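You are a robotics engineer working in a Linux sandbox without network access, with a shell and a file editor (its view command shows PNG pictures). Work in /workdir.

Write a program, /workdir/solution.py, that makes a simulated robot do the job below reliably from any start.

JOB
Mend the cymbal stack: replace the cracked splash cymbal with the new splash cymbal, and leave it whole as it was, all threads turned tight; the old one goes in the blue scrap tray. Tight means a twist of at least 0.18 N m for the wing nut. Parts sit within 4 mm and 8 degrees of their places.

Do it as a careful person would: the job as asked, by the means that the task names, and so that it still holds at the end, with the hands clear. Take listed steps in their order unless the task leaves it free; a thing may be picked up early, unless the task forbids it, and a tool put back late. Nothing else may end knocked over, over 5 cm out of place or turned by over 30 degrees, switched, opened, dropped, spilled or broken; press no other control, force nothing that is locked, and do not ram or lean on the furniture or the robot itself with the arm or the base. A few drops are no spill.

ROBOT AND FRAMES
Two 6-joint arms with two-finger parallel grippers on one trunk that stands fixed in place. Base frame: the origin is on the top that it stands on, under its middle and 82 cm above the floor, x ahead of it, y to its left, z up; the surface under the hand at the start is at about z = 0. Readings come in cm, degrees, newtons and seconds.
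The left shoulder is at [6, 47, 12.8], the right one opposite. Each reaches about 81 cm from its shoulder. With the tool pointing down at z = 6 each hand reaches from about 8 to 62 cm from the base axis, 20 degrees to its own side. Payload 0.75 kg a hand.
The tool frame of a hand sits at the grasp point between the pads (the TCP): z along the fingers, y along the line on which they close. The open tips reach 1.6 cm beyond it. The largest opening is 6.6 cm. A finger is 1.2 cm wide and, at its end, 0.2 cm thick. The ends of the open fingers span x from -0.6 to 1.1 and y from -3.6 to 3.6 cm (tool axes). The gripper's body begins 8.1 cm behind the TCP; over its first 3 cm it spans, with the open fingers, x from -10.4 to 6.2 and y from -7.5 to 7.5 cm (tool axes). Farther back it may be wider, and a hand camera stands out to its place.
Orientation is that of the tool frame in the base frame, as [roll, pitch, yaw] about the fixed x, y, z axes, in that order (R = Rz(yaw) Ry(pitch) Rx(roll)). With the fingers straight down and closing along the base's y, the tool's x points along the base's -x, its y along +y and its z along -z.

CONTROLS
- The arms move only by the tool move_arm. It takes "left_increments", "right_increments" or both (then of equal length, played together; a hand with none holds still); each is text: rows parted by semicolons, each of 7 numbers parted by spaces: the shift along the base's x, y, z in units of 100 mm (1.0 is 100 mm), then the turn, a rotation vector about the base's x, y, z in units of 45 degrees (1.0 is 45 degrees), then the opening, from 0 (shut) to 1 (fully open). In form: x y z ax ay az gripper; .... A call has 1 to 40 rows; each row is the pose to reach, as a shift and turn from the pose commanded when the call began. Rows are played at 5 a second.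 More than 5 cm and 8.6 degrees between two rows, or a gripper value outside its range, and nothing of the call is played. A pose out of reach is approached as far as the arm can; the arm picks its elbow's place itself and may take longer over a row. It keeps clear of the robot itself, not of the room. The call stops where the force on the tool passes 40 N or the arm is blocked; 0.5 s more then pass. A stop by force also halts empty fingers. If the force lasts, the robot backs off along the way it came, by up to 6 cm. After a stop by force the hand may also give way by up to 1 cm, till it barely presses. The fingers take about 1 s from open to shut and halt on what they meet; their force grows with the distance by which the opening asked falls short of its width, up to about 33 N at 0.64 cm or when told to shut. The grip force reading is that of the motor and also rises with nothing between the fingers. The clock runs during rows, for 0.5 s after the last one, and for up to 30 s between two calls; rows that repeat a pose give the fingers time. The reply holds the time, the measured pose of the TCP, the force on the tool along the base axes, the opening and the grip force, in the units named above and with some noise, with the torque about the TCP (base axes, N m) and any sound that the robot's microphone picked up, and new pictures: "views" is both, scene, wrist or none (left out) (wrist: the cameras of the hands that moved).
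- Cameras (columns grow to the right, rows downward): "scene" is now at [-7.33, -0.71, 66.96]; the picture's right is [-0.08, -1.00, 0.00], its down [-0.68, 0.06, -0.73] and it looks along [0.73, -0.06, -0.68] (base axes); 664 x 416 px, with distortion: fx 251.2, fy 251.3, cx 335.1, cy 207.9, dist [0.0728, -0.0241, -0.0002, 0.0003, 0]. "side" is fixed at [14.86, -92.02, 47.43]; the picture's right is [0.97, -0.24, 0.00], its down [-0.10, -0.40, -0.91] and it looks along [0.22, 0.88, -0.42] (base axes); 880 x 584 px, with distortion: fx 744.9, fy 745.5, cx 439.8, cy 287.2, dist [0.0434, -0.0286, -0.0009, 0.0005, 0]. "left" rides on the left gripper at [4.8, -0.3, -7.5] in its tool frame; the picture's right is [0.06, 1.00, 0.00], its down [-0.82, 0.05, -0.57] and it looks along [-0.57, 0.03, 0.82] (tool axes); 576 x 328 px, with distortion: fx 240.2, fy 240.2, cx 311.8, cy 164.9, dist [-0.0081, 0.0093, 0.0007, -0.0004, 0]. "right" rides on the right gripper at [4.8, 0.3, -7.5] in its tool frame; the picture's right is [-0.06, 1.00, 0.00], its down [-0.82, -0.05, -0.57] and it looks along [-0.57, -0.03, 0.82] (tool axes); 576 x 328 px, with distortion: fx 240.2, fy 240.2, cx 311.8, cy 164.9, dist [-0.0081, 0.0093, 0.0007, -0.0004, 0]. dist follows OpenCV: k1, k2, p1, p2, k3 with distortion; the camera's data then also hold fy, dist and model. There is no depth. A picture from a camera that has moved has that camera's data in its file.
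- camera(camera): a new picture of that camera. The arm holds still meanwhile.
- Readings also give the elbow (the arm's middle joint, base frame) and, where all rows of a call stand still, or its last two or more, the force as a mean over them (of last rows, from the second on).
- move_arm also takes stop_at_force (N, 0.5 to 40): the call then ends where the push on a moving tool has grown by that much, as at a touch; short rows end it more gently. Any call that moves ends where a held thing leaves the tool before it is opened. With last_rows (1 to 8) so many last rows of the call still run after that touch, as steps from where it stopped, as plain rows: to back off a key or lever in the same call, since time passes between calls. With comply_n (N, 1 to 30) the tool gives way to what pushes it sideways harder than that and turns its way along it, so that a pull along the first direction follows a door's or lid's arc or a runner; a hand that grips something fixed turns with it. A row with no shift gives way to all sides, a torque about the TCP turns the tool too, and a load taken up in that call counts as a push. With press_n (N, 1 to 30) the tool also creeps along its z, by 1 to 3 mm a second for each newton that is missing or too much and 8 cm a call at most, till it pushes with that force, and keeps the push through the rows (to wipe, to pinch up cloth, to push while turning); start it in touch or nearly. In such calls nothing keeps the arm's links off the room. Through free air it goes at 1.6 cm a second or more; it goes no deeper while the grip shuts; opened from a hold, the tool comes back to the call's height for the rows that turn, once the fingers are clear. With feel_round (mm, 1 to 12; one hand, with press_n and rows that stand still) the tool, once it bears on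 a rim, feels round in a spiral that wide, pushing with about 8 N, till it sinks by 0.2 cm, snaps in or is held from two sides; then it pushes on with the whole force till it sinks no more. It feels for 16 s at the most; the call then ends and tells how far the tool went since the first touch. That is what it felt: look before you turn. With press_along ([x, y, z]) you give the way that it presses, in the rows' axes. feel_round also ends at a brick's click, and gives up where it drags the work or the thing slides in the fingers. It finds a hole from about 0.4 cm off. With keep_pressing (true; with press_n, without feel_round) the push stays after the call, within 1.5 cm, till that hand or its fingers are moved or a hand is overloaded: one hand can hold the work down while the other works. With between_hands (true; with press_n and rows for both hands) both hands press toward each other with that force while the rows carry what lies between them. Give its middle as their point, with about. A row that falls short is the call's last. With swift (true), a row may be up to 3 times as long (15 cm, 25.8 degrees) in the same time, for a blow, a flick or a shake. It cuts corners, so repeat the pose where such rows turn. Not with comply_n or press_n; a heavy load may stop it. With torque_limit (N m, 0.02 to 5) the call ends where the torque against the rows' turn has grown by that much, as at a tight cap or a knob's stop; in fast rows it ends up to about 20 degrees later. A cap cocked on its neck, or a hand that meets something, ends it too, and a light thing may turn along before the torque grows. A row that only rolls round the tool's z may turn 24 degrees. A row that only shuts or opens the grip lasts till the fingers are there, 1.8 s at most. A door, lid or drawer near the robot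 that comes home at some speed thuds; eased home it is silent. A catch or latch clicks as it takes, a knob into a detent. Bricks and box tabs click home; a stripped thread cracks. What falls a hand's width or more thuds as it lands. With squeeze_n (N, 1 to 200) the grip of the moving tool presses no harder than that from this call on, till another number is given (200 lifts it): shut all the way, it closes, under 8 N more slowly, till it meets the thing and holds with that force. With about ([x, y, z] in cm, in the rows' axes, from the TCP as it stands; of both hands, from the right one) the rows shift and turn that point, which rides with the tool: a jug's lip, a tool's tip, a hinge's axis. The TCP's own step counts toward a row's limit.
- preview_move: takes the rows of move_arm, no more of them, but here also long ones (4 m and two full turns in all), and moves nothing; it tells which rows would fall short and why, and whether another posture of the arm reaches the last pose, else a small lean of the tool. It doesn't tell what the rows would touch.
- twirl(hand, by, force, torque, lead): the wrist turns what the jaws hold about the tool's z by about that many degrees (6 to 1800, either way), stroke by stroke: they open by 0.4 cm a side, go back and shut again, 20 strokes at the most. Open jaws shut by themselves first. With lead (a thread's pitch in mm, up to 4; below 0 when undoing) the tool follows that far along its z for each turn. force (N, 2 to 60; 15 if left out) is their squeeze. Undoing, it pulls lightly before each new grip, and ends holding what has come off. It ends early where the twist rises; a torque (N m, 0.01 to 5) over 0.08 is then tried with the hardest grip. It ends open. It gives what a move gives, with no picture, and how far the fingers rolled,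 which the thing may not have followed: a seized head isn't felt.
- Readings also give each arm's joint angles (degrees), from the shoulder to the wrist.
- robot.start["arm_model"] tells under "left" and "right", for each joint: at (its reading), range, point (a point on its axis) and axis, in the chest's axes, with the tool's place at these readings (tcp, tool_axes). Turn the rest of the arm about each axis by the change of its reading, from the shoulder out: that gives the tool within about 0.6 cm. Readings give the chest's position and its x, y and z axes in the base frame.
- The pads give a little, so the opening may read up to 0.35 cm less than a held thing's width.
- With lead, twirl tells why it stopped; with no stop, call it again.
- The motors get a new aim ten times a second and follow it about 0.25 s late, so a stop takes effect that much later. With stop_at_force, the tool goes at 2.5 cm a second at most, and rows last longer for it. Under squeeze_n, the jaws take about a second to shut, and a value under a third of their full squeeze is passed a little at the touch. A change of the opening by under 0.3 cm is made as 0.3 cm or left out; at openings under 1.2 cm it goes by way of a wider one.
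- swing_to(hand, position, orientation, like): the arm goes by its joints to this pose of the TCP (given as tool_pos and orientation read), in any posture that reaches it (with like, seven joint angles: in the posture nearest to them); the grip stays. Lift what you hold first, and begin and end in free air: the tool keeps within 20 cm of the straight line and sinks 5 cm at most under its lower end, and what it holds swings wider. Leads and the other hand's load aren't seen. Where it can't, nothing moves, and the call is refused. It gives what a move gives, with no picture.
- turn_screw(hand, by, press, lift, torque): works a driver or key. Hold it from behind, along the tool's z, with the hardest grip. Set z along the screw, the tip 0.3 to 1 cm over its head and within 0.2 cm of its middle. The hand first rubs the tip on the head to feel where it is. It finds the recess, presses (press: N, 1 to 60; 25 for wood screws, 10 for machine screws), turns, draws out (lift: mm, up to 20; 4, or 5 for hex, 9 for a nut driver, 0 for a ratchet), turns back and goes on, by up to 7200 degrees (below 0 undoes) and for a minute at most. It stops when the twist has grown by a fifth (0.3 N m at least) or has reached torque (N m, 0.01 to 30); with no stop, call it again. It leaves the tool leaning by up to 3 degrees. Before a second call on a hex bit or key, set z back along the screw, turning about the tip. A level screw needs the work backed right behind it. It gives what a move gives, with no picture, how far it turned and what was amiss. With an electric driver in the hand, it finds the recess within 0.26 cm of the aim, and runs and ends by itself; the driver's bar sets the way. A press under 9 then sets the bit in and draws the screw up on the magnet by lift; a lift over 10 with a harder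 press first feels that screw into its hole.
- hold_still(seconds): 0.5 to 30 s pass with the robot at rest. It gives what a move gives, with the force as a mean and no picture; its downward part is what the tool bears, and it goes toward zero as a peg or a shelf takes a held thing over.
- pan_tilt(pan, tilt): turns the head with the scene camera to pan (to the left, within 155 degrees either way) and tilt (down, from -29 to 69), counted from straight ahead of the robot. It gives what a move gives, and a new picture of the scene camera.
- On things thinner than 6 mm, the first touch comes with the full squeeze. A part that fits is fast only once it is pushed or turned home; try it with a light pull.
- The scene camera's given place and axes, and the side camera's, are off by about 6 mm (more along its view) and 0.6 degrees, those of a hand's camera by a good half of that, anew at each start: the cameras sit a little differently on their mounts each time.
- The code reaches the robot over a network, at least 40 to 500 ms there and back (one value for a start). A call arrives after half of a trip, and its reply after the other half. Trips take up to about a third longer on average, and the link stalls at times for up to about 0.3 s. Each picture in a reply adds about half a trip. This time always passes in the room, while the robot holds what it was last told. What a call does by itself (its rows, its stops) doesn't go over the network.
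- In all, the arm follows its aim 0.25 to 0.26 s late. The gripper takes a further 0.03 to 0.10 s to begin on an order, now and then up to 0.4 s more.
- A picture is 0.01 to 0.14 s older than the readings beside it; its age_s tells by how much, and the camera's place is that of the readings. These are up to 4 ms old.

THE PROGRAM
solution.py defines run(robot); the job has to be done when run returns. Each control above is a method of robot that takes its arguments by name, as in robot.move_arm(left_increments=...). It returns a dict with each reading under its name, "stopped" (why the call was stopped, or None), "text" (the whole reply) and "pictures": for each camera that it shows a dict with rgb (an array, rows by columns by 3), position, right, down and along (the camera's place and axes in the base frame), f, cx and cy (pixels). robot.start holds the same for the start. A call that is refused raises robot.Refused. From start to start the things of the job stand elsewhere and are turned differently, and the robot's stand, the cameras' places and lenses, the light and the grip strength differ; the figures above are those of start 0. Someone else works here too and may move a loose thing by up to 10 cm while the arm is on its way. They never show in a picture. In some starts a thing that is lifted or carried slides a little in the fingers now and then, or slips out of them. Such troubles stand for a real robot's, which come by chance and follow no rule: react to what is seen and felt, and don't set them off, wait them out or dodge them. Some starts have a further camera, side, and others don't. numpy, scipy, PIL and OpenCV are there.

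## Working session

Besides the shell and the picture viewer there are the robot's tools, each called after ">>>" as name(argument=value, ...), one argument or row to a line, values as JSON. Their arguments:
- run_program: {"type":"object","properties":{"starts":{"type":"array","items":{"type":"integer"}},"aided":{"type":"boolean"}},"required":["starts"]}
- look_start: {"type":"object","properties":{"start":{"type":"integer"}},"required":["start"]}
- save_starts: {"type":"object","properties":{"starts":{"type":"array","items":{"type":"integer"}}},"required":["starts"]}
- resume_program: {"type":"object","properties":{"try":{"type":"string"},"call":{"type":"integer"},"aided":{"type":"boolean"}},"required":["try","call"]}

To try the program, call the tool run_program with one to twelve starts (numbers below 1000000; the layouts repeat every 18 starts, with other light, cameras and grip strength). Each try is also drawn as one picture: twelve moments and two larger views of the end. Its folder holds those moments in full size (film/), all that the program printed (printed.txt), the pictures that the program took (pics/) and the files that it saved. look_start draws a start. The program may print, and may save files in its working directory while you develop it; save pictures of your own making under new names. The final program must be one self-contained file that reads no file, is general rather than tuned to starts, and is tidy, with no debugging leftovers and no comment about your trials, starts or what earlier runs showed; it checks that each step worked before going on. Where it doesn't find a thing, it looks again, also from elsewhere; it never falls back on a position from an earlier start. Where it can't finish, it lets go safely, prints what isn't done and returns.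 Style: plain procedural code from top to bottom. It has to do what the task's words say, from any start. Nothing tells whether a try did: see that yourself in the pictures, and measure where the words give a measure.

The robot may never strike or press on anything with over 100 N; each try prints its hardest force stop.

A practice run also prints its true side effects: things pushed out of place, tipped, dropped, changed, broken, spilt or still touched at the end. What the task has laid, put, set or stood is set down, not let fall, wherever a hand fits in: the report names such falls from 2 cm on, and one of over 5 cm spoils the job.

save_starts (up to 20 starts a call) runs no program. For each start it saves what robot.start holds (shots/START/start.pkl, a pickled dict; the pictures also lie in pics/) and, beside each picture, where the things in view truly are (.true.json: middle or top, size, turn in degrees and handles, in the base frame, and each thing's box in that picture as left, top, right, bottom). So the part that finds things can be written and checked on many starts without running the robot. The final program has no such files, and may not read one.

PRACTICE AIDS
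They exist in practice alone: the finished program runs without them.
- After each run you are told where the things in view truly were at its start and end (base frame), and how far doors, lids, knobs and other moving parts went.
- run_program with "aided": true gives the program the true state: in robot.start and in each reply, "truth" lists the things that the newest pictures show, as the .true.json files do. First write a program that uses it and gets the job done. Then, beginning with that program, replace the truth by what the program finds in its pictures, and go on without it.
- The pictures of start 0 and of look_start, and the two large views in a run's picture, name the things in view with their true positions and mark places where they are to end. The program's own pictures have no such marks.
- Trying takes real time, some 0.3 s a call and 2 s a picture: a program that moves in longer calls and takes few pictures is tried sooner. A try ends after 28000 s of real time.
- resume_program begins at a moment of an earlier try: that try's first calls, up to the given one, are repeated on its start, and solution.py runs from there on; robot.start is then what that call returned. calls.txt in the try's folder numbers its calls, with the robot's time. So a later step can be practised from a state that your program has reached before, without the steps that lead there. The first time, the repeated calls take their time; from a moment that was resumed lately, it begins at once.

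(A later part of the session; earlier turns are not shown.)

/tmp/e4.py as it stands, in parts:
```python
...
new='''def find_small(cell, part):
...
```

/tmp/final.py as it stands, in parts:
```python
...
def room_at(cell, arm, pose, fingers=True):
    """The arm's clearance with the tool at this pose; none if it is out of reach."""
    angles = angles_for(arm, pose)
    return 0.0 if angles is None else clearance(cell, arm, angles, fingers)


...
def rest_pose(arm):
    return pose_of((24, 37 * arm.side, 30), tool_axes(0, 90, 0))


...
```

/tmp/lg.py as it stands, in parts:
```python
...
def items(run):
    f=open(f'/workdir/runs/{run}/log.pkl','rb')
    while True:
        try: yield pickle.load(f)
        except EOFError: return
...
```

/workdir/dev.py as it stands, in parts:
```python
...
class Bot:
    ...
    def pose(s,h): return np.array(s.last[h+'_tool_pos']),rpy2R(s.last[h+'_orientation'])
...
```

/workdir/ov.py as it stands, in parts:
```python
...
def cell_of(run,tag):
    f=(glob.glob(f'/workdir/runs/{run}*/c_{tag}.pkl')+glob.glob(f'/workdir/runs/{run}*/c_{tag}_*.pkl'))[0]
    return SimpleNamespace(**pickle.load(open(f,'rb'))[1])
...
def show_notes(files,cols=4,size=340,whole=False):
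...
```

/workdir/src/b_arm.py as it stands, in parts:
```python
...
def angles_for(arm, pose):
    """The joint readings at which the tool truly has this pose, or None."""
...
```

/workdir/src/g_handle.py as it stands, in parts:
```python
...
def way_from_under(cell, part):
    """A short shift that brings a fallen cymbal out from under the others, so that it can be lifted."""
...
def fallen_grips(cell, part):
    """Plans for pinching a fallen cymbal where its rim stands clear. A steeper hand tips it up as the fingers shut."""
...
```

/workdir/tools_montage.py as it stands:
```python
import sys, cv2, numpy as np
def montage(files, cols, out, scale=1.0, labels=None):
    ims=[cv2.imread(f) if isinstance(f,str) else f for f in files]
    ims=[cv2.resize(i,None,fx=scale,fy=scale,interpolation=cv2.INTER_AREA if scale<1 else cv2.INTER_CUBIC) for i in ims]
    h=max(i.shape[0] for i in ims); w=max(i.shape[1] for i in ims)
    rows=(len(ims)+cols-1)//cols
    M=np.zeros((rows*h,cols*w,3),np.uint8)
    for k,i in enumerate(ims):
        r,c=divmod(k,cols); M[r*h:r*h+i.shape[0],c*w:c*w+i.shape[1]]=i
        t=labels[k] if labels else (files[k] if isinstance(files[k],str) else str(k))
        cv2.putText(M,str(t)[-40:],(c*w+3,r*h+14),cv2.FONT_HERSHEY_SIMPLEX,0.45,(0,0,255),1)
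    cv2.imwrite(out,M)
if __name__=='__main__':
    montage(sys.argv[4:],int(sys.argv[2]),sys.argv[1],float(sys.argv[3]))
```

```bash
cd /workdir && cat devtrace.py | head -120; cat ov.py | head -60; ls runs/081_start1 | head -20; ls runs/081_start1 | wc -l
```

```text
import pickle, copy, numpy as np, cv2
np.set_printoptions(precision=2,suppress=True,linewidth=200)
__all__=['trace','Logged','truth_of','snap','dump']
STATE={'n':0,'f':None,'t':0,'truth':{},'k':0}
def fmt(v):
    if isinstance(v,np.ndarray): return np.array2string(v.astype(float),precision=2,suppress_small=True,max_line_width=400).replace('\n','')
    if isinstance(v,(float,np.floating)): return f'{v:.2f}'
    return str(v)
def trace(*a,**k):
    if STATE['f'] is None: STATE['f']=open('trace.txt','w')
    print(STATE['n'],f"t{STATE['t']:.0f}",*[fmt(v) for v in a],*[f'{n}={fmt(v)}' for n,v in k.items()],file=STATE['f'],flush=True)
def truth_of(name): return STATE['truth'].get(name)
def dump(tag,obj):
    pickle.dump(obj,open(f"d_{STATE['n']:04d}_{tag}.pkl",'wb'))
def snap(tag,view,pixels=None):
    im=(np.clip(view.shade,0,1)[:,:,::-1]*255).astype(np.uint8); im=cv2.resize(im,None,fx=2,fy=2,interpolation=cv2.INTER_CUBIC)
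    if pixels is not None:
        for u,v in np.reshape(pixels,(-1,2)):
            if abs(u)<3000 and abs(v)<3000: cv2.circle(im,(int(round(2*u+.5)),int(round(2*v+.5))),1,(255,0,255),-1)
    STATE['k']+=1; cv2.imwrite(f"s_{STATE['n']:04d}_{STATE['k']}_{tag}.jpg",im)
class Logged:
    def __init__(s,robot):
        s._r=robot; s.start=robot.start; s.Refused=robot.Refused
        s._f=open('log.pkl','wb'); s._dump('start',{},robot.start)
    def _dump(s,name,kw,r):
        d={k:v for k,v in r.items() if k!='pictures'}
        d['pictures']={c:{a:b for a,b in p.items() if a!='rgb'} for c,p in r.get('pictures',{}).items()}
        STATE['t']=r.get('time_s',STATE['t'])
        if 'left_joint angles' in r: STATE['q']=(r['left_joint angles'],r['right_joint angles'])
        if r.get('pictures'):
            for t in r.get('truth') or []: STATE['truth'][t['name']]=t
        if r.get('stopped'): trace('STOPPED',name,r['stopped'])
        extra=[l for l in r['text'].splitlines() if not l.startswith(('left_','right_','chest','head','time_s','taken','left joints allow','right joints allow'))]
        if extra and not r.get('stopped'): trace('TEXT',name,' | '.join(extra)[:400])
        pickle.dump((STATE['n'],name,kw,d),s._f); s._f.flush()
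    def __getattr__(s,name):
        def call(**kw):
            STATE['n']+=1
            r=getattr(s._r,name)(**kw); s._dump(name,kw,r); return r
        return call
__all__+=['checkpoint','restore']
def checkpoint(cell,tag):
    d={k:v for k,v in vars(cell).items() if k not in('robot','reply')}
    if tag=='step':
        return pickle.dump((STATE['n'],d,STATE['q'],STATE.get('S')),open(f"c_{STATE['n']}_{STATE['t']:.1f}.pkl",'wb'))
    pickle.dump((STATE['n'],d),open(f"c_{tag}.pkl",'wb')); trace('CHECKPOINT',tag)
__all__+=['resumed']
def resumed(cell):
    import glob
    start=cell.robot.start
    if start['time_s']<1: return False
    found=[pickle.load(open(f,'rb')) for f in sorted(glob.glob("/workdir/runs/*/c_[0-9]*_*.pkl"))[::-1] if -.3<start['time_s']-float(f.split('_')[-1][:-4])<3]
    n,d,q,S=min(found,key=lambda c:round(sum(np.abs(c[1]['arms'][h].angles-np.array(a)[[0,1,3,4,5,6]]).sum() for h,a in zip(('left','right'),STATE['q']))))
    STATE['n']=n
    if S is not None: STATE['S']=S
    vars(cell).update(d); cell.reply=start
    vars(cell).setdefault('stand',np.zeros(2)); vars(cell).setdefault('tight',False); vars(cell).setdefault('order',[cell.new,cell.felt,cell.bell,cell.nut])
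    import sys
    G=sys._getframe(1).f_globals; fresh=type(cell)(); G['set_up_parts'](fresh)
    for old,new in zip(cell.parts,fresh.parts):
        vars(old).update(vars(new))
        if not hasattr(old,'last_pose'): old.last_pose=G['pose_of'](old.last_place)
    return True
def restore(robot,run,tag):
    from types import SimpleNamespace
    n,d=pickle.load(open(f"/workdir/runs/{run}/c_{tag}.pkl",'rb')); STATE['n']=n
    return SimpleNamespace(robot=Logged(robot),reply=robot.start,**d)
__all__+=['note']
NAMES={'wing nut':'wing nut','red felt':'thick felt','bell cymbal':'bell cymbal','cracked splash':'cracked splash cymbal','new splash':'new splash cymbal'}
def note(cell,tag,view,part,pose):
    t=STATE['truth'].get(NAMES[part.name]); st=STATE['truth'].get('cymbal stand')
    if 'S' not in STATE and st: STATE['S']=np.array([*st['centre'][:2],0])
    if t and 'S' in STATE:
        true=np.array(t['centre'])-STATE['S']
        est=None if pose is None else pose[:3,3]+pose[:3,2]*(part.height/2+.02)-cell.board[:3,3]
        trace('NOTE',tag,part.name,'true',true,'tilt',t.get('tilt'),'yaw',t.get('yaw'),'err',None if est is None else est-true)
    v=dict(vars(view)); v['shade']=(v['shade']*255).round().astype(np.uint8); del v['light']
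    STATE['k']+=1
    pickle.dump((v,part.name,pose,t,cell.board),open(f"n_{STATE['n']:04d}_{STATE['k']}_{tag}.pkl",'wb'))
import sys,pickle,glob,numpy as np,cv2
sys.path.insert(0,'/workdir')
from tools_montage import montage
import solution as S
from solution import *
from types import SimpleNamespace
np.set_printoptions(precision=2,suppress=True,linewidth=200)
def cell_of(run,tag):
    f=(glob.glob(f'/workdir/runs/{run}*/c_{tag}.pkl')+glob.glob(f'/workdir/runs/{run}*/c_{tag}_*.pkl'))[0]
    return SimpleNamespace(**pickle.load(open(f,'rb'))[1])
def views(run,tag): return [pickle.load(open(f,'rb')) for f in sorted(glob.glob(f'/workdir/runs/{run}/d_*_{tag}.pkl'))]
def crop(view,centre,radius,pts=(),size=460,gamma=.8,colors=((255,0,255),(0,255,0),(255,255,0),(0,0,255))):
    c=project(view,np.asarray(centre,float)); r=radius*view.focal[0]/carry(inverse(view.pose),centre)[2]
    k=size/(2*r); M=np.array([[k,0,size/2-k*c[0]],[0,k,size/2-k*c[1]]])
    im=cv2.warpAffine((np.clip(view.shade,0,1)**gamma*255).astype(np.uint8)[:,:,::-1].copy(),M,(size,size),flags=cv2.INTER_CUBIC)
    for i,P in enumerate(pts):
        P=np.asarray(P); P=P[:,0] if P.ndim==3 else P
        if len(P)==0: continue
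        for u,v in project(view,P)*k+M[:,2]:
            if abs(u)<5000 and abs(v)<5000: cv2.circle(im,(int(round(u)),int(round(v))),1,colors[i%len(colors)],-1)
    return im
def sheet(ims,cols,out='/workdir/v/m.png'):
    h=max(i.shape[0] for i in ims); w=max(i.shape[1] for i in ims)
    rows=-(-len(ims)//cols); M=np.zeros((rows*h,cols*w,3),np.uint8)
    for i,im in enumerate(ims): M[i//cols*h:i//cols*h+im.shape[0],i%cols*w:i%cols*w+im.shape[1]]=im
    cv2.imwrite(out,M)
def triangulate(vs,pixels):
    A=np.zeros((3,3));b=np.zeros(3)
    for v,p in zip(vs,pixels):
        d=ray_through(v,p); P=np.eye(3)-np.outer(d,d); A+=P; b+=P@v.pose[:3,3]
    return np.linalg.solve(A,b)
def uncrop(view,centre,radius,px,size=460):
    c=project(view,np.asarray(centre,float)); r=radius*view.focal[0]/carry(inverse(view.pose),centre)[2]
    return c+(np.asarray(px,float)%size-size/2)*2*r/size
def load(run):
    f=open(f'/workdir/runs/{run}/log.pkl','rb'); L=[]
    while True:
        try: L.append(pickle.load(f))
        except EOFError: return L
def noted(f):
    v,name,pose,t,board=pickle.load(open(f,'rb')); v=SimpleNamespace(**v); v.shade=v.shade.astype(np.float32)/255; v.light=v.shade**2.2
    return v,name,pose,t,board
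def show_notes(files,cols=4,size=340,whole=False):
    c=SimpleNamespace(); set_up_parts(c); ims=[]
    for f in files:
        v,name,pose,t,board=noted(f); part=next(p for p in c.parts if p.name==name)
        if pose is None or whole:
            im=(np.clip(v.shade,0,1)**.8*255).astype(np.uint8)[:,:,::-1].copy()
            if pose is not None:
                for u,w in project(v,outline_of(v,part,pose)[:,0]): cv2.circle(im,(int(u),int(w)),1,(255,0,255),-1)
            im=cv2.resize(im,(size,size*im.shape[0]//im.shape[1]),interpolation=cv2.INTER_AREA)
        else: im=crop(v,carry(pose,UP*part.height/2),part.radius*1.45,[outline_of(v,part,pose)],size)
        cv2.putText(im,'/'.join(f.split('/')[-2:])[4:-4],(3,12),0,.42,(255,255,255),1); ims.append(im)
    sheet(ims,cols)

def ray_through(view, pixel):
    flat = cv2.undistortPoints(((np.asarray(pixel, float) - view.middle) / view.focal).reshape(1, 1, 2),
                               np.eye(3), view.lens)
    return view.pose[:3, :3] @ unit(np.r_[flat.ravel(), 1])

c_148_353.4.pkl
c_155_368.2.pkl
c_164_392.4.pkl
c_167_402.2.pkl
c_175_417.8.pkl
c_187_451.1.pkl
c_195_471.3.pkl
c_203_486.6.pkl
c_212_510.9.pkl
c_228_544.8.pkl
c_231_555.4.pkl
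c_245_588.8.pkl
c_248_597.2.pkl
c_249_597.2.pkl
c_250_597.2.pkl
c_251_597.2.pkl
c_252_597.2.pkl
c_253_597.2.pkl
c_254_597.2.pkl
c_255_597.2.pkl
64
```

```bash
cd /workdir && for k in 4; do echo == $k; ./tr 081_start$k "STEP|plan|fallen|DROP|MISSED" 200 | awk '/DROP/{c++} c>=2' | head -12; done; cat src/b_arm.py
```

```text
== 4
289 t682 DROP bell put_on_rod 0.26 [  7.11 -36.38  17.99]
289 t682 MISSED dropped on purpose
290 t682 STEP ['new', 'felt'] lost ['bell'] held [None, None]
298 t697 fallen [  5.02 -44.11   1.85] [-0.  0.  1.] 3 [-5.17 75.77]
298 t697 NOTE fallen bell true [  5.1 -44.    1. ] tilt 180 yaw 109.00 err [ 0.05 -0.09 -0.1 ]
298 t697 STEP ['new', 'felt'] lost [] held [None, None]
299 t701 plan left {'room': 0.6}
299 t701 MISSED the left arm has no room for the next move
300 t701 STEP ['new', 'felt'] lost [] held [None, None]
300 t701 plan left {'room': 0.6}
300 t701 MISSED the left arm has no room for the next move
301 t701 STEP ['new', 'felt'] lost [] held [None, None]
# -------------------------------------------------------------------------------- the arms

JOINTS = [0, 1, 3, 4, 5, 6]
# Half the band within which friction keeps each joint from following its command.
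PLAY = np.array([0.12, 0.58, 0.42, 0.16, 0.16, 0.18])
# How far each joint gives under the weight of a level upper arm, forearm and hand.
GIVE = np.array([[0, 0.9, 0, 0, 0, 0], [0, 0.55, 0.4, 0, 0, 0], [0, 0.15, 0.08, 0.48, 0.25, 0]])
# Likely size of an arm's errors: joint zeros, its foot's shift and lean, the camera's mount.
ERROR_SIZE = np.array([1.2, 1.0, 1.0, 3.0, 2.0, 2.0, 0.7, 0.7, 0.3, 0.4, 0.4, 0.3, 0.3, 0.3, 0.35, 0.35, 0.35])


def chain(arm, angles):
    """The tool's pose at these joint angles, with a point on each joint's axis and the axes."""
    motion, points, axes = np.eye(4), [], []
    for point, axis, angle in zip(arm.points, arm.axes, angles):
        points.append(carry(motion, point))
        axes.append(motion[:3, :3] @ axis)
        motion = motion @ turning(axis * angle, point)
    return motion @ arm.tool, np.array(points), np.array(axes)


def jacobian(arm, angles):
    tool, points, axes = chain(arm, angles)
    return np.vstack([np.radians(np.cross(axes, tool[:3, 3] - points)).T, axes.T])


def droop(arm, angles):
    tool, points, axes = chain(arm, angles)
    links = np.array([unit(points[2] - points[1]), unit(points[4] - points[2]), tool[:3, 2]])
    return (GIVE * (np.cross(UP, links) @ axes.T)).sum(axis=0)


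def footing(arm, errors):
    return nudge(np.r_[errors[6:11], 0], arm.points[0])


def true_tool(arm, angles=None, errors=None):
    angles = arm.angles if angles is None else angles
    errors = arm.errors if errors is None else errors
    return footing(arm, errors) @ chain(arm, angles + errors[:6])[0]


def true_camera(arm, angles, errors):
    return true_tool(arm, angles, errors) @ nudge(errors[11:], arm.mount[:3, 3]) @ arm.mount


def angles_for(arm, pose):
    """The joint readings at which the tool truly has this pose, or None."""
    pose = inverse(footing(arm, arm.errors)) @ pose
    shoulder, elbow, wrist = arm.points[[1, 2, 4]]
    upper, fore, hand = elbow - shoulder, wrist - elbow, arm.tool[:3, 3] - wrist
    reach = pose[:3, 3] - pose[:3, 2] * np.linalg.norm(hand) - shoulder
    bend = (reach @ reach - upper @ upper - fore @ fore) / (2 * np.linalg.norm(upper) * np.linalg.norm(fore))
    if abs(bend) > 1:
        return None
    axes, q = arm.axes, np.zeros(6)
    q[0] = angle_about(axes[0], cross(axes[1], UP), reach)
    q[2] = np.degrees(np.arccos(bend)) - angle_about(axes[2], upper, fore)
    q[1] = angle_about(axes[1], upper + rotation(axes[2] * q[2]) @ fore, rotation(-axes[0] * q[0]) @ reach)
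    rest = chain(arm, q)[0][:3, :3]
    rest = arm.tool[:3, :3] @ rest.T @ pose[:3, :3] @ arm.tool[:3, :3].T
    q[4] = angle_between(hand, rest @ hand)
    q[3] = angle_about(axes[3], rotation(axes[4] * q[4]) @ hand, rest @ hand)
    q[5] = angle_about(axes[5], axes[4], rotation(-axes[4] * q[4]) @ rotation(-axes[3] * q[3]) @ rest @ axes[4])
    for _ in range(2):
        slope = jacobian(arm, q)
        q += np.linalg.solve(slope.T @ slope + 1e-4 * np.eye(6), slope.T @ difference(pose, chain(arm, q)[0]))
    q -= arm.errors[:6]
    return q if (q > arm.limits[:, 0]).all() and (q < arm.limits[:, 1]).all() else None


def set_up_arm(start, name):
    model = start["arm_model"][name]
    chest = pose_of(start["chest position"], axes_from(start["chest axes"][2], np.array(start["chest axes"][0])))
    arm = SimpleNamespace(name=name, side=1 if name == "left" else -1, limits=np.array(model["range"])[JOINTS])
    arm.points = carry(chest, np.array(model["point"])[JOINTS])
    arm.axes = np.array([chest[:3, :3] @ unit(model["axis"][i]) for i in JOINTS])
    arm.tool = chest @ pose_of(model["tcp"], axes_from(model["tool_axes"][2], np.array(model["tool_axes"][0])))
    at = np.array(model["at"])[JOINTS]
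    arm.tool, arm.points, arm.axes = chain(arm, -at)
    arm.mount = inverse(chain(arm, at)[0]) @ given_pose(start["pictures"][name])
    arm.errors, arm.spread, arm.sightings = np.zeros(len(ERROR_SIZE)), np.diag(ERROR_SIZE ** 2), []
    arm.command, arm.in_step = at, False
    arm.opening, arm.held = 1.0, None
    return arm


def take_readings(cell, reply):
    """Keeps a reply's readings; the tool's place refines the coarsely rounded joint angles."""
    cell.reply = reply
    for arm in cell.arms.values():
        angles = np.array(reply[arm.name + "_joint angles"])[JOINTS]
        slope = jacobian(arm, angles)[:3]
        miss = reply[arm.name + "_tool_pos"] - chain(arm, angles)[0][:3, 3]
        arm.angles = angles + slope.T @ np.linalg.solve(slope @ slope.T + 0.1 * np.eye(3), miss)
        arm.width = reply[arm.name + "_gripper_width"]
        arm.force = np.array(reply[arm.name + "_ft_force"])  #dev
        if arm.held and arm.width < arm.held.least_width:
            trace("LOST", arm.held.name, arm.width, carry(true_tool(arm), arm.held.in_hand[:3, 3]))  #dev
            let_go(arm, None)
    return reply


def note_held(arm, part, in_hand):
    arm.held, part.pose, part.in_hand = part, None, in_hand
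    part.least_width = PINCH_WIDTHS[0] if part.is_cymbal else arm.width / 2


def let_go(arm, pose):
    """Notes that the hand's part now rests at this pose, or somewhere unknown."""
    arm.held.pose, arm.held.last_pose = pose, true_tool(arm) @ arm.held.in_hand if pose is None else pose
    arm.held = None


def send_rows(cell, arm, commands, openings, **options):
    """Plays commanded joint angles as rows. Returns why the call was stopped, or None."""
    first, openings = chain(arm, arm.command)[0], np.broadcast_to(openings, len(commands))
    rows, turn = [], np.zeros(3)
    for angles, opening in zip(commands, openings):
        change = difference(chain(arm, angles)[0], first)
        turn = min(change[3:], change[3:] - 360 * unit(change[3:]), key=lambda v: np.linalg.norm(v - turn))
        rows.append(np.r_[change[:3] / 10, turn / 45, opening])
    text = "; ".join(" ".join(f"{value:.5f}" for value in row) for row in rows)
    part = arm.held
    reply = take_readings(cell, cell.robot.move_arm(views="none", **{arm.name + "_increments": text}, **options))
    arm.command, arm.opening = commands[-1], openings[-1]
    if reply["stopped"] or np.abs(arm.command - arm.angles).max() > 6:
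        arm.command, arm.in_step = arm.angles - droop(arm, arm.angles), False
    if part and not arm.held:
        raise Missed(f"the {part.name} slipped out of the fingers")
    return reply["stopped"]


def get_in_step(cell, arm):
    """Rows count from the commanded pose, which is unknown after a stop: this sets it anew."""
    place, turn, angles = (cell.reply[f"{arm.name}_{key}"] for key in ("tool_pos", "orientation", "joint angles"))
    arm.command, arm.in_step = arm.angles, True
    take_readings(cell, cell.robot.swing_to(hand=arm.name, position=place, orientation=turn, like=angles))


def play(cell, arm, path, opening=None):
    """Leads the joints through a list of angles, each command ahead by the joint's friction band."""
    lead = np.clip(arm.command + droop(arm, arm.angles) - arm.angles, -PLAY, PLAY)
    commands = [arm.command]
    for before, angles in zip([arm.angles] + list(path), path):
        lead = np.clip(lead + 4 * (angles - before), -PLAY, PLAY)
        commands += in_rows(arm, commands[-1], angles - droop(arm, angles) + lead, 4.5, 7.0)
    commands = commands[1:] + commands[-1:]
    while commands:
        count = 1
        while count < min(40, len(commands)) and angle_turned(arm, arm.command, commands[count]) < 110:
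            count += 1
        stopped = send_rows(cell, arm, commands[:count], arm.opening if opening is None else opening)
        if stopped:
            return stopped
        commands = commands[count:]
    return None


def angle_turned(arm, first, last):
    return np.linalg.norm(difference(chain(arm, last)[0], chain(arm, first)[0])[3:])


def in_rows(arm, first, last, step=3.0, turn=6.0):
    """A straight line in joint space, cut into rows."""
    parts = 1 + int(np.abs(last - first).max() / 15)
    poses = [chain(arm, angles)[0] for angles in np.linspace(first, last, parts + 1)]
    steps = np.linalg.norm([difference(b, a).reshape(2, 3) for a, b in zip(poses, poses[1:])], axis=2)
    return list(np.linspace(first, last, 2 + int(parts * (steps / [step, turn]).max()))[1:])


def line_of(arm, poses, step):
    """Joint angles along straight lines from the present pose through these poses."""
    path, before = [], true_tool(arm)
    for pose in poses:
        change = difference(pose, before)
        count = int(np.ceil(max(np.linalg.norm(change[:3]) / step, np.linalg.norm(change[3:]) / min(5, 4 * step), 1)))
        path += [angles_for(arm, between(before, pose, (k + 1) / count)) for k in range(count)]
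        before = pose
    if any(angles is None for angles in path) or np.abs(np.diff([arm.angles] + path, axis=0)).max() > 40:
        raise Missed(f"the {arm.name} arm cannot follow a line that the step needs")
    return path


def glide(cell, arm, *poses, step=1.0, opening=None):
    if play(cell, arm, line_of(arm, poses, step), opening):
        raise Missed(f"the {arm.name} hand met something in its way")


def settle(cell, arm, pose, within=(0.08, 0.08, 0.25), point=(0, 0, 0)):
    """Trims the joints until this point of the tool is within these distances of its place.

    The shoulder and the elbow move in jerks, so they are left alone where the others can do it.
    """
    point, allowed = np.asarray(point, float), np.r_[within, 1.2, 1.2, 1.2]
    for _ in range(12):
        tool = true_tool(arm)
        miss = change_of(pose @ inverse(tool), carry(tool, point)) / allowed
        if np.abs(miss).max() < 1:
            return True
        slope = jacobian(arm, arm.angles)
        slope[:3] += np.cross(np.radians(slope[3:]).T, tool[:3, :3] @ point).T
        for used in ([1, 0, 0, 1, 1, 1], [1, 0, 1, 1, 1, 1], [1, 1, 0, 1, 1, 1], [1, 1, 1, 1, 1, 1]):
            effect = slope * used / allowed[:, None]
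            trim = np.linalg.solve(effect.T @ effect + 0.2 * np.eye(6), effect.T @ miss)
            if np.abs(miss - effect @ trim).max() < 0.65:
                break
        ahead = arm.command + droop(arm, arm.angles) - arm.angles
        slack = np.sign(trim) * np.maximum(0, 0.9 * PLAY - np.sign(trim) * ahead)
        change = np.where(np.abs(trim) > 0.04, slack + 0.75 * trim, 0)
        shares = np.linspace(0, 1, 4 + int(np.abs(change).max()))[1:]
        if send_rows(cell, arm, [arm.command + change * share for share in [*shares, 1]], arm.opening):
            break
    trace("settle failed", miss)  #dev
    return False


def twist_of(arm, angles=None):
    """The last joint's angle, counted clockwise as seen from behind the hand."""
    return (arm.angles if angles is None else angles)[5] * np.sign(arm.axes[5] @ arm.tool[:3, 2])


def roll_hand(cell, arm, angle, step=15.0, rests=1, **options):
    """Turns the last joint alone, clockwise as seen from behind the hand."""
    count = max(1, int(np.ceil(abs(angle) / (step if arm.in_step else min(step, 8)))))
    turns = np.outer(np.minimum(np.arange(count + rests) + 1, count) / count, np.eye(6)[5] * twist_of(arm, [angle] * 6))
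    return send_rows(cell, arm, arm.command + turns, arm.opening, **options)


def set_fingers(cell, arm, opening, rows=2, **options):
    return send_rows(cell, arm, [arm.command] * rows, opening, **options)
```

```bash
cd /workdir && cat > fq_.py <<'E'
from ov import *
import time
S.trace=lambda *a,**k: None
from collections import Counter
cases={'1':cell_of('081_start1','245'),'4':cell_of('081_start4','298'),'14':cell_of('081_start14','300')}
for r,cell in cases.items():
    for a in cell.arms.values(): a.angles=angles_for(a,rest_pose(a))
    print(r,cell.bell.pose[:3,3],cell.bell.pose[:3,2],way_from_under(cell,cell.bell))
    plans=list(fallen_grips(cell,cell.bell))
    ok=[p for p in plans if p.room>0.6]
    print(' finger room ok',Counter((p.steeper,p.skew) for p in ok))
    for a in cell.arms.values():
        rs=[]
        for p in ok:
            rs.append([round(room_at(cell,a,pose,False),1) for pose in p.poses])
        k=np.argsort([-min(x) for x in rs])[:4]
        print(' ',a.name,[(ok[i].steeper,ok[i].skew,ok[i].azimuth,ok[i].roll,[float(x) for x in rs[i]]) for i in k])
E
python fq_.py
```

```text
1 [15.75 21.27  1.81] [-0.  0. -1.] [0. 0. 1.]
 finger room ok Counter()
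  left []
  right []
4 [ 34.18 -43.89   1.85] [ 0. -0. -1.] [0. 0. 1.]
 finger room ok Counter()
  left []
  right []
14 [33.13 -2.68  4.67] [-0.05 -0.54  0.84] [-0.75 -1.3   2.5 ]
 finger room ok Counter({(36, 25): 2, (48, 0): 2, (48, -25): 2, (24, 0): 1, (36, 0): 1, (36, -25): 1, (48, 25): 1})
  left [(24, 0, 165, -90, [0.0, 0.0, 0.0, 0.0]), (36, 0, 165, 90, [0.0, 0.0, 0.0, 0.0]), (36, 25, 150, 90, [0.0, 0.0, 0.0, 0.0]), (36, 25, 165, -90, [0.0, 0.0, 0.0, 0.0])]
  right [(24, 0, 165, -90, [0.0, 0.0, 0.0, 0.0]), (36, 0, 165, 90, [0.0, 0.0, 0.0, 0.0]), (36, 25, 150, 90, [0.0, 0.0, 0.0, 0.0]), (36, 25, 165, -90, [0.0, 0.0, 0.0, 0.0])]
```

```bash
cd /workdir && python - <<'E'
from ov import *
fs=sorted(glob.glob('runs/081_start14/n_*fallen.pkl'))[-1:]+sorted(glob.glob('runs/081_start14/n_*lean.pkl'))[-1:]+sorted(glob.glob('runs/081_start3/n_*fallen.pkl'))[-1:]+sorted(glob.glob('runs/081_start3/n_*lean.pkl'))[-1:]
show_notes(fs,cols=2,size=620,whole=True)
E
./tr 081_start3 "rim guess|view|fallen|lean" 160 | tail -14
```

```text
185 t420 NOTE lean cracked true [0.  0.  7.3] tilt 0 yaw -90.00 err [-0.02 -0.01  0.  ]
185 t420 NOTE lean new true [ 1.1 26.   5.4] tilt 0 yaw -96.00 err [ 0.18 -0.01 -0.08]
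228 t512 NOTE lean cracked true [ -1.1 -24.5   2.4] tilt 0 yaw -73.00 err [-0.09 -0.03 -0.15]
228 t512 NOTE lean new true [ 0.9 26.   6.4] tilt 26 yaw -99.00 err [ 0.6   0.18 -0.79]
228 t512 rim guess 0.85 [ 1.15 -0.59  0.8 ] [0. 0. 0.]
228 t512 rim guess 0.61 [-10.97  19.34   0.8 ] [-20.   0.   0.]
228 t512 rim guess 0.60 [-4.46  0.17  0.8 ] [ 26.87 -26.87   0.  ]
234 t524 view 0.77 101
234 t524 view 0.66 86
234 t524 view 0.42 56
234 t524 fallen [0.02 0.14 1.75] [ 0.02 -0.01  1.  ] 2 [44.69  1.41]
234 t524 NOTE fallen bell true [-11.8  19.    3. ] tilt 155 yaw 8.00 err [ 11.84 -18.87  -0.3 ]
234 t524 NOTE lean cracked true [ -1.1 -24.5   2.4] tilt 0 yaw -73.00 err [-0.09 -0.03 -0.14]
234 t524 NOTE lean new true [ 0.9 26.   6.4] tilt 26 yaw -99.00 err [ 0.5   0.13 -0.61]
```

View /workdir/v/m.png

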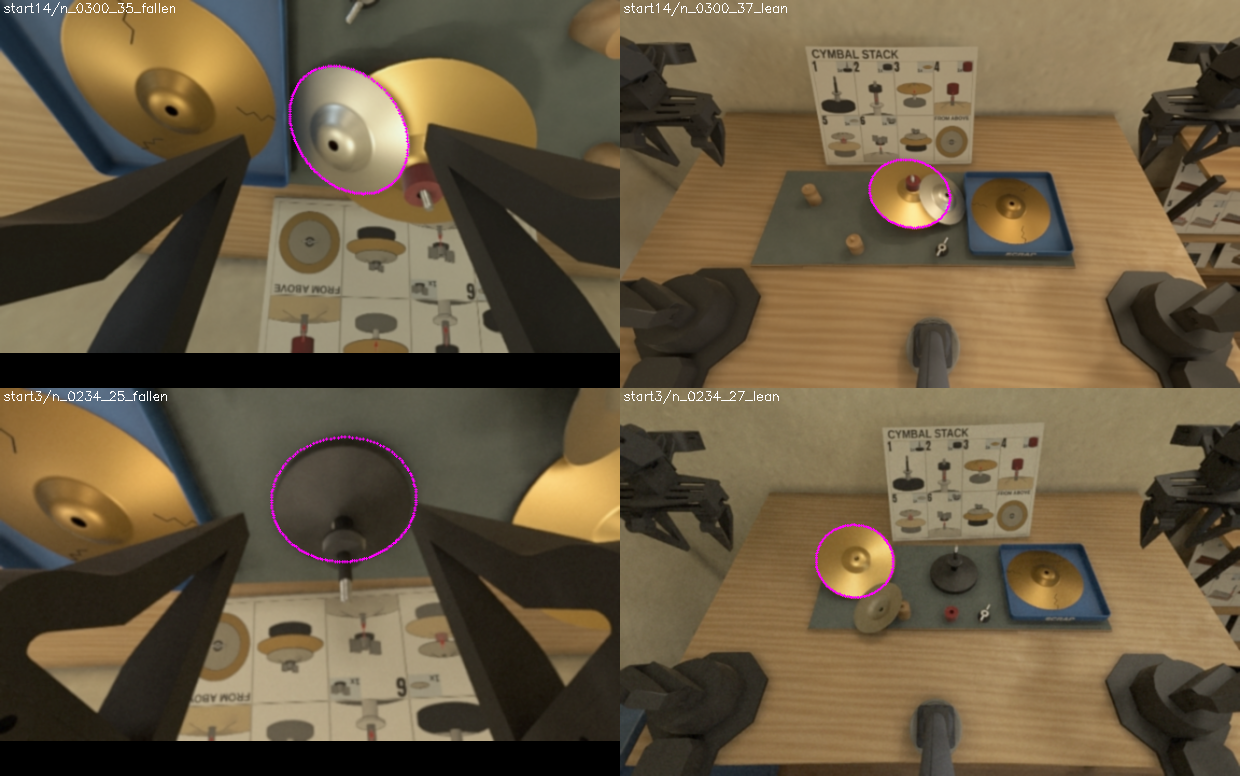

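```bash
cd /workdir && cat >> fq_.py <<'E'
print('without nut')
cell=cases['14']; cell.nut.pose=None
plans=list(fallen_grips(cell,cell.bell)); ok=[p for p in plans if p.room>0.6]
print(' finger room ok',Counter((p.steeper,p.skew) for p in ok))
for a in cell.arms.values():
    rs=[[round(room_at(cell,a,pose,False),1) for pose in p.poses] for p in ok]
    k=np.argsort([-min(x) for x in rs])[:4]
    print(' ',a.name,[(ok[i].steeper,ok[i].skew,ok[i].azimuth,ok[i].roll,round(float(ok[i].room),1),[float(x) for x in rs[i]]) for i in k])
print(cell.new.pose[:3,2], cell.new.pose[:3,3]-cell.board[:3,3])
E
python fq_.py | tail -5 | cut -c1-400; ./tr 081_start14 "NOTE lean" | tail -2
```

```text
without nut
 finger room ok Counter({(48, 0): 5, (36, 25): 4, (48, -25): 4, (36, 0): 2, (36, -25): 2, (48, 25): 2, (24, 0): 1, (24, -25): 1})
  left [(48, -25, 15, 90, 0.7, [3.0, 2.5, 4.6, 9.5]), (48, 0, 0, -90, 0.8, [1.9, 2.2, 4.0, 7.7]), (36, 25, 15, -90, 1.1, [1.3, 0.3, 2.4, 6.7]), (36, 0, 165, 90, 1.2, [0.0, 0.0, 0.0, 0.0])]
  right [(48, -25, 15, 90, 0.7, [3.0, 2.5, 4.6, 9.5]), (48, 0, 0, -90, 0.8, [1.7, 2.2, 4.0, 7.4]), (36, 25, 15, -90, 1.1, [0.9, 0.3, 2.4, 6.3]), (36, 25, 150, 90, 1.1, [0.0, 0.0, 0.0, 0.0])]
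[-0.02 -0.23  0.97] [0.23 0.46 6.39]
300 t703 NOTE lean cracked true [ -1.1 -24.7   2.4] tilt 0 yaw -68.00 err [-0.16 -0.06 -0.07]
300 t703 NOTE lean new true [0.1 0.2 7.6] tilt 14 yaw -87.00 err [ 0.1   0.   -0.12]
```

```bash
cd /workdir && for d in runs/081_start*; do ./tr $(basename $d) "DROP|NOTE fallen" 130 | head -2 | cut -d' ' -f3- | tr '\n' ' ' | sed 's/err.*//' ; echo; done; for d in runs/079_start*; do ./tr $(basename $d) "DROP|NOTE data" 130 | head -2 | cut -d' ' -f3- | tr '\n' ' ' | sed 's/err.*//' ; echo; done; for r in 078_start190 078_start193; do tail -3 runs/$r/printed.txt; done; grep -l LOST runs/0[5-7]*/trace.txt | while read f; do echo $f $(grep -B0 LOST $f | head -2 | cut -c1-90); done
```

```text
DROP bell stand_by 0.25 [-7.    8.44 24.01] NOTE fallen bell true [-13.    4.1   2.5] tilt 153 yaw -21.00 
DROP bell stand_by 0.50 [-8.93 11.94 17.97] NOTE fallen bell true [-7.1 14.7  3.2] tilt 154 yaw -96.00 
DROP bell stand_by 0.40 [-3.55 14.6  23.85] NOTE fallen bell true [-4.2 14.9  2.3] tilt 161 yaw -136.00 
DROP bell stand_by 0.46 [-6.93 14.94 22.08] NOTE fallen bell true [-6.4 13.5  3.4] tilt 152 yaw -116.00 
DROP bell stand_by 0.19 [-3.82  6.46 19.27] NOTE fallen bell true [-4.5  8.9  4.7] tilt 26 yaw -91.00 
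DROP bell stand_by 0.47 [-5.68 17.11 23.2 ] NOTE fallen bell true [-4.2 14.8  2.1] tilt 170 yaw -115.00 
DROP bell stand_by 0.15 [-3.22  5.44 18.72] NOTE fallen bell true [-6.7  7.3  4.7] tilt 26 yaw -112.00 
DROP bell stand_by 0.09 [-1.13  3.29 17.63] NOTE fallen bell true [-1.6  1.8 11.3] tilt 34 yaw -115.00 
DROP bell stand_by 0.65 [-12.92  25.52  23.99] NOTE data bell true [-16.8  17.7   4.2] tilt 29 yaw 35.00 
DROP bell stand_by 0.17 [-3.09  3.45 16.63] NOTE data bell true [-9.4  4.   4.7] tilt 26 yaw -105.00 
DROP bell stand_by 0.35 [-3.09 12.56 24.06] NOTE data bell true [-5.4 13.2  3.3] tilt 165 yaw -115.00 
DROP bell stand_by 0.52 [-7.82 16.73 20.43] NOTE data bell true [-4.1 14.5  2.3] tilt 161 yaw -138.00 
DROP bell stand_by 0.96 [-9.73 36.84 22.63] NOTE data bell true [-2.9 38.6  1.5] tilt 161 yaw 160.00 
DROP bell stand_by 0.86 [-4.62 25.75 21.23] NOTE data bell true [-10.5  24.1   2.3] tilt 163 yaw -178.00 
DROP bell stand_by 0.29 [-5.06  9.41 19.94] NOTE data bell true [-6.3 14.4  3.7] tilt 149 yaw -100.00 
DROP bell stand_by 0.30 [-11.24  17.67  18.9 ] NOTE data bell true [-12.3  18.    3.4] tilt 152 yaw -83.00 
DROP bell stand_by 0.22 [-1.1   9.86 20.77] NOTE data bell true [-7.8 14.5  3.5] tilt 151 yaw -144.00 
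DROP bell stand_by 0.48 [-3.02 14.92 20.4 ] NOTE data bell true [-4.7 16.7  2.3] tilt 163 yaw -133.00 
DROP bell stand_by 0.47 [-3.16 15.16 22.38] NOTE data bell true [-5.1 17.3  2.3] tilt 161 yaw -128.00 
DROP bell stand_by 0.71 [-3.29 26.36 16.95] NOTE data bell true [-11.9  25.9   2.5] tilt 156 yaw -152.00 
Setback: the bell cymbal slipped out of the fingers.
Stopped, because the bell cymbal was not found again. Not done: the new splash is not on the rod; the bell cymbal is not on the rod; the wing nut is not on the rod; the cracked splash is not in the scrap tray; the wing nut is not tight.
Setback: the bell cymbal slipped out of the fingers.
Stopped, because the bell cymbal was not found again. Not done: the new splash is not on the rod; the bell cymbal is not on the rod; the wing nut is not on the rod; the cracked splash is not in the scrap tray; the wing nut is not tight.
runs/065_start114/trace.txt 149 t336 LOST wing nut 0.00 [22.74 -2.48 27.16]
runs/067_start126/trace.txt 272 t712 LOST red felt 0.00 [28.2 -8.76 10.81]
runs/069_start138/trace.txt 315 t821 LOST wing nut 0.00 [32.9 50.2 3.34]
runs/069_start142/trace.txt 160 t437 LOST bell cymbal 0.00 [31.1 -1.44 16.69]
runs/074_start152/trace.txt 298 t716 LOST wing nut 0.00 [16.19 -9.54 5.76]
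runs/077_start176/trace.txt 255 t687 LOST red felt 0.20 [31.89 4.8 16.21]
```

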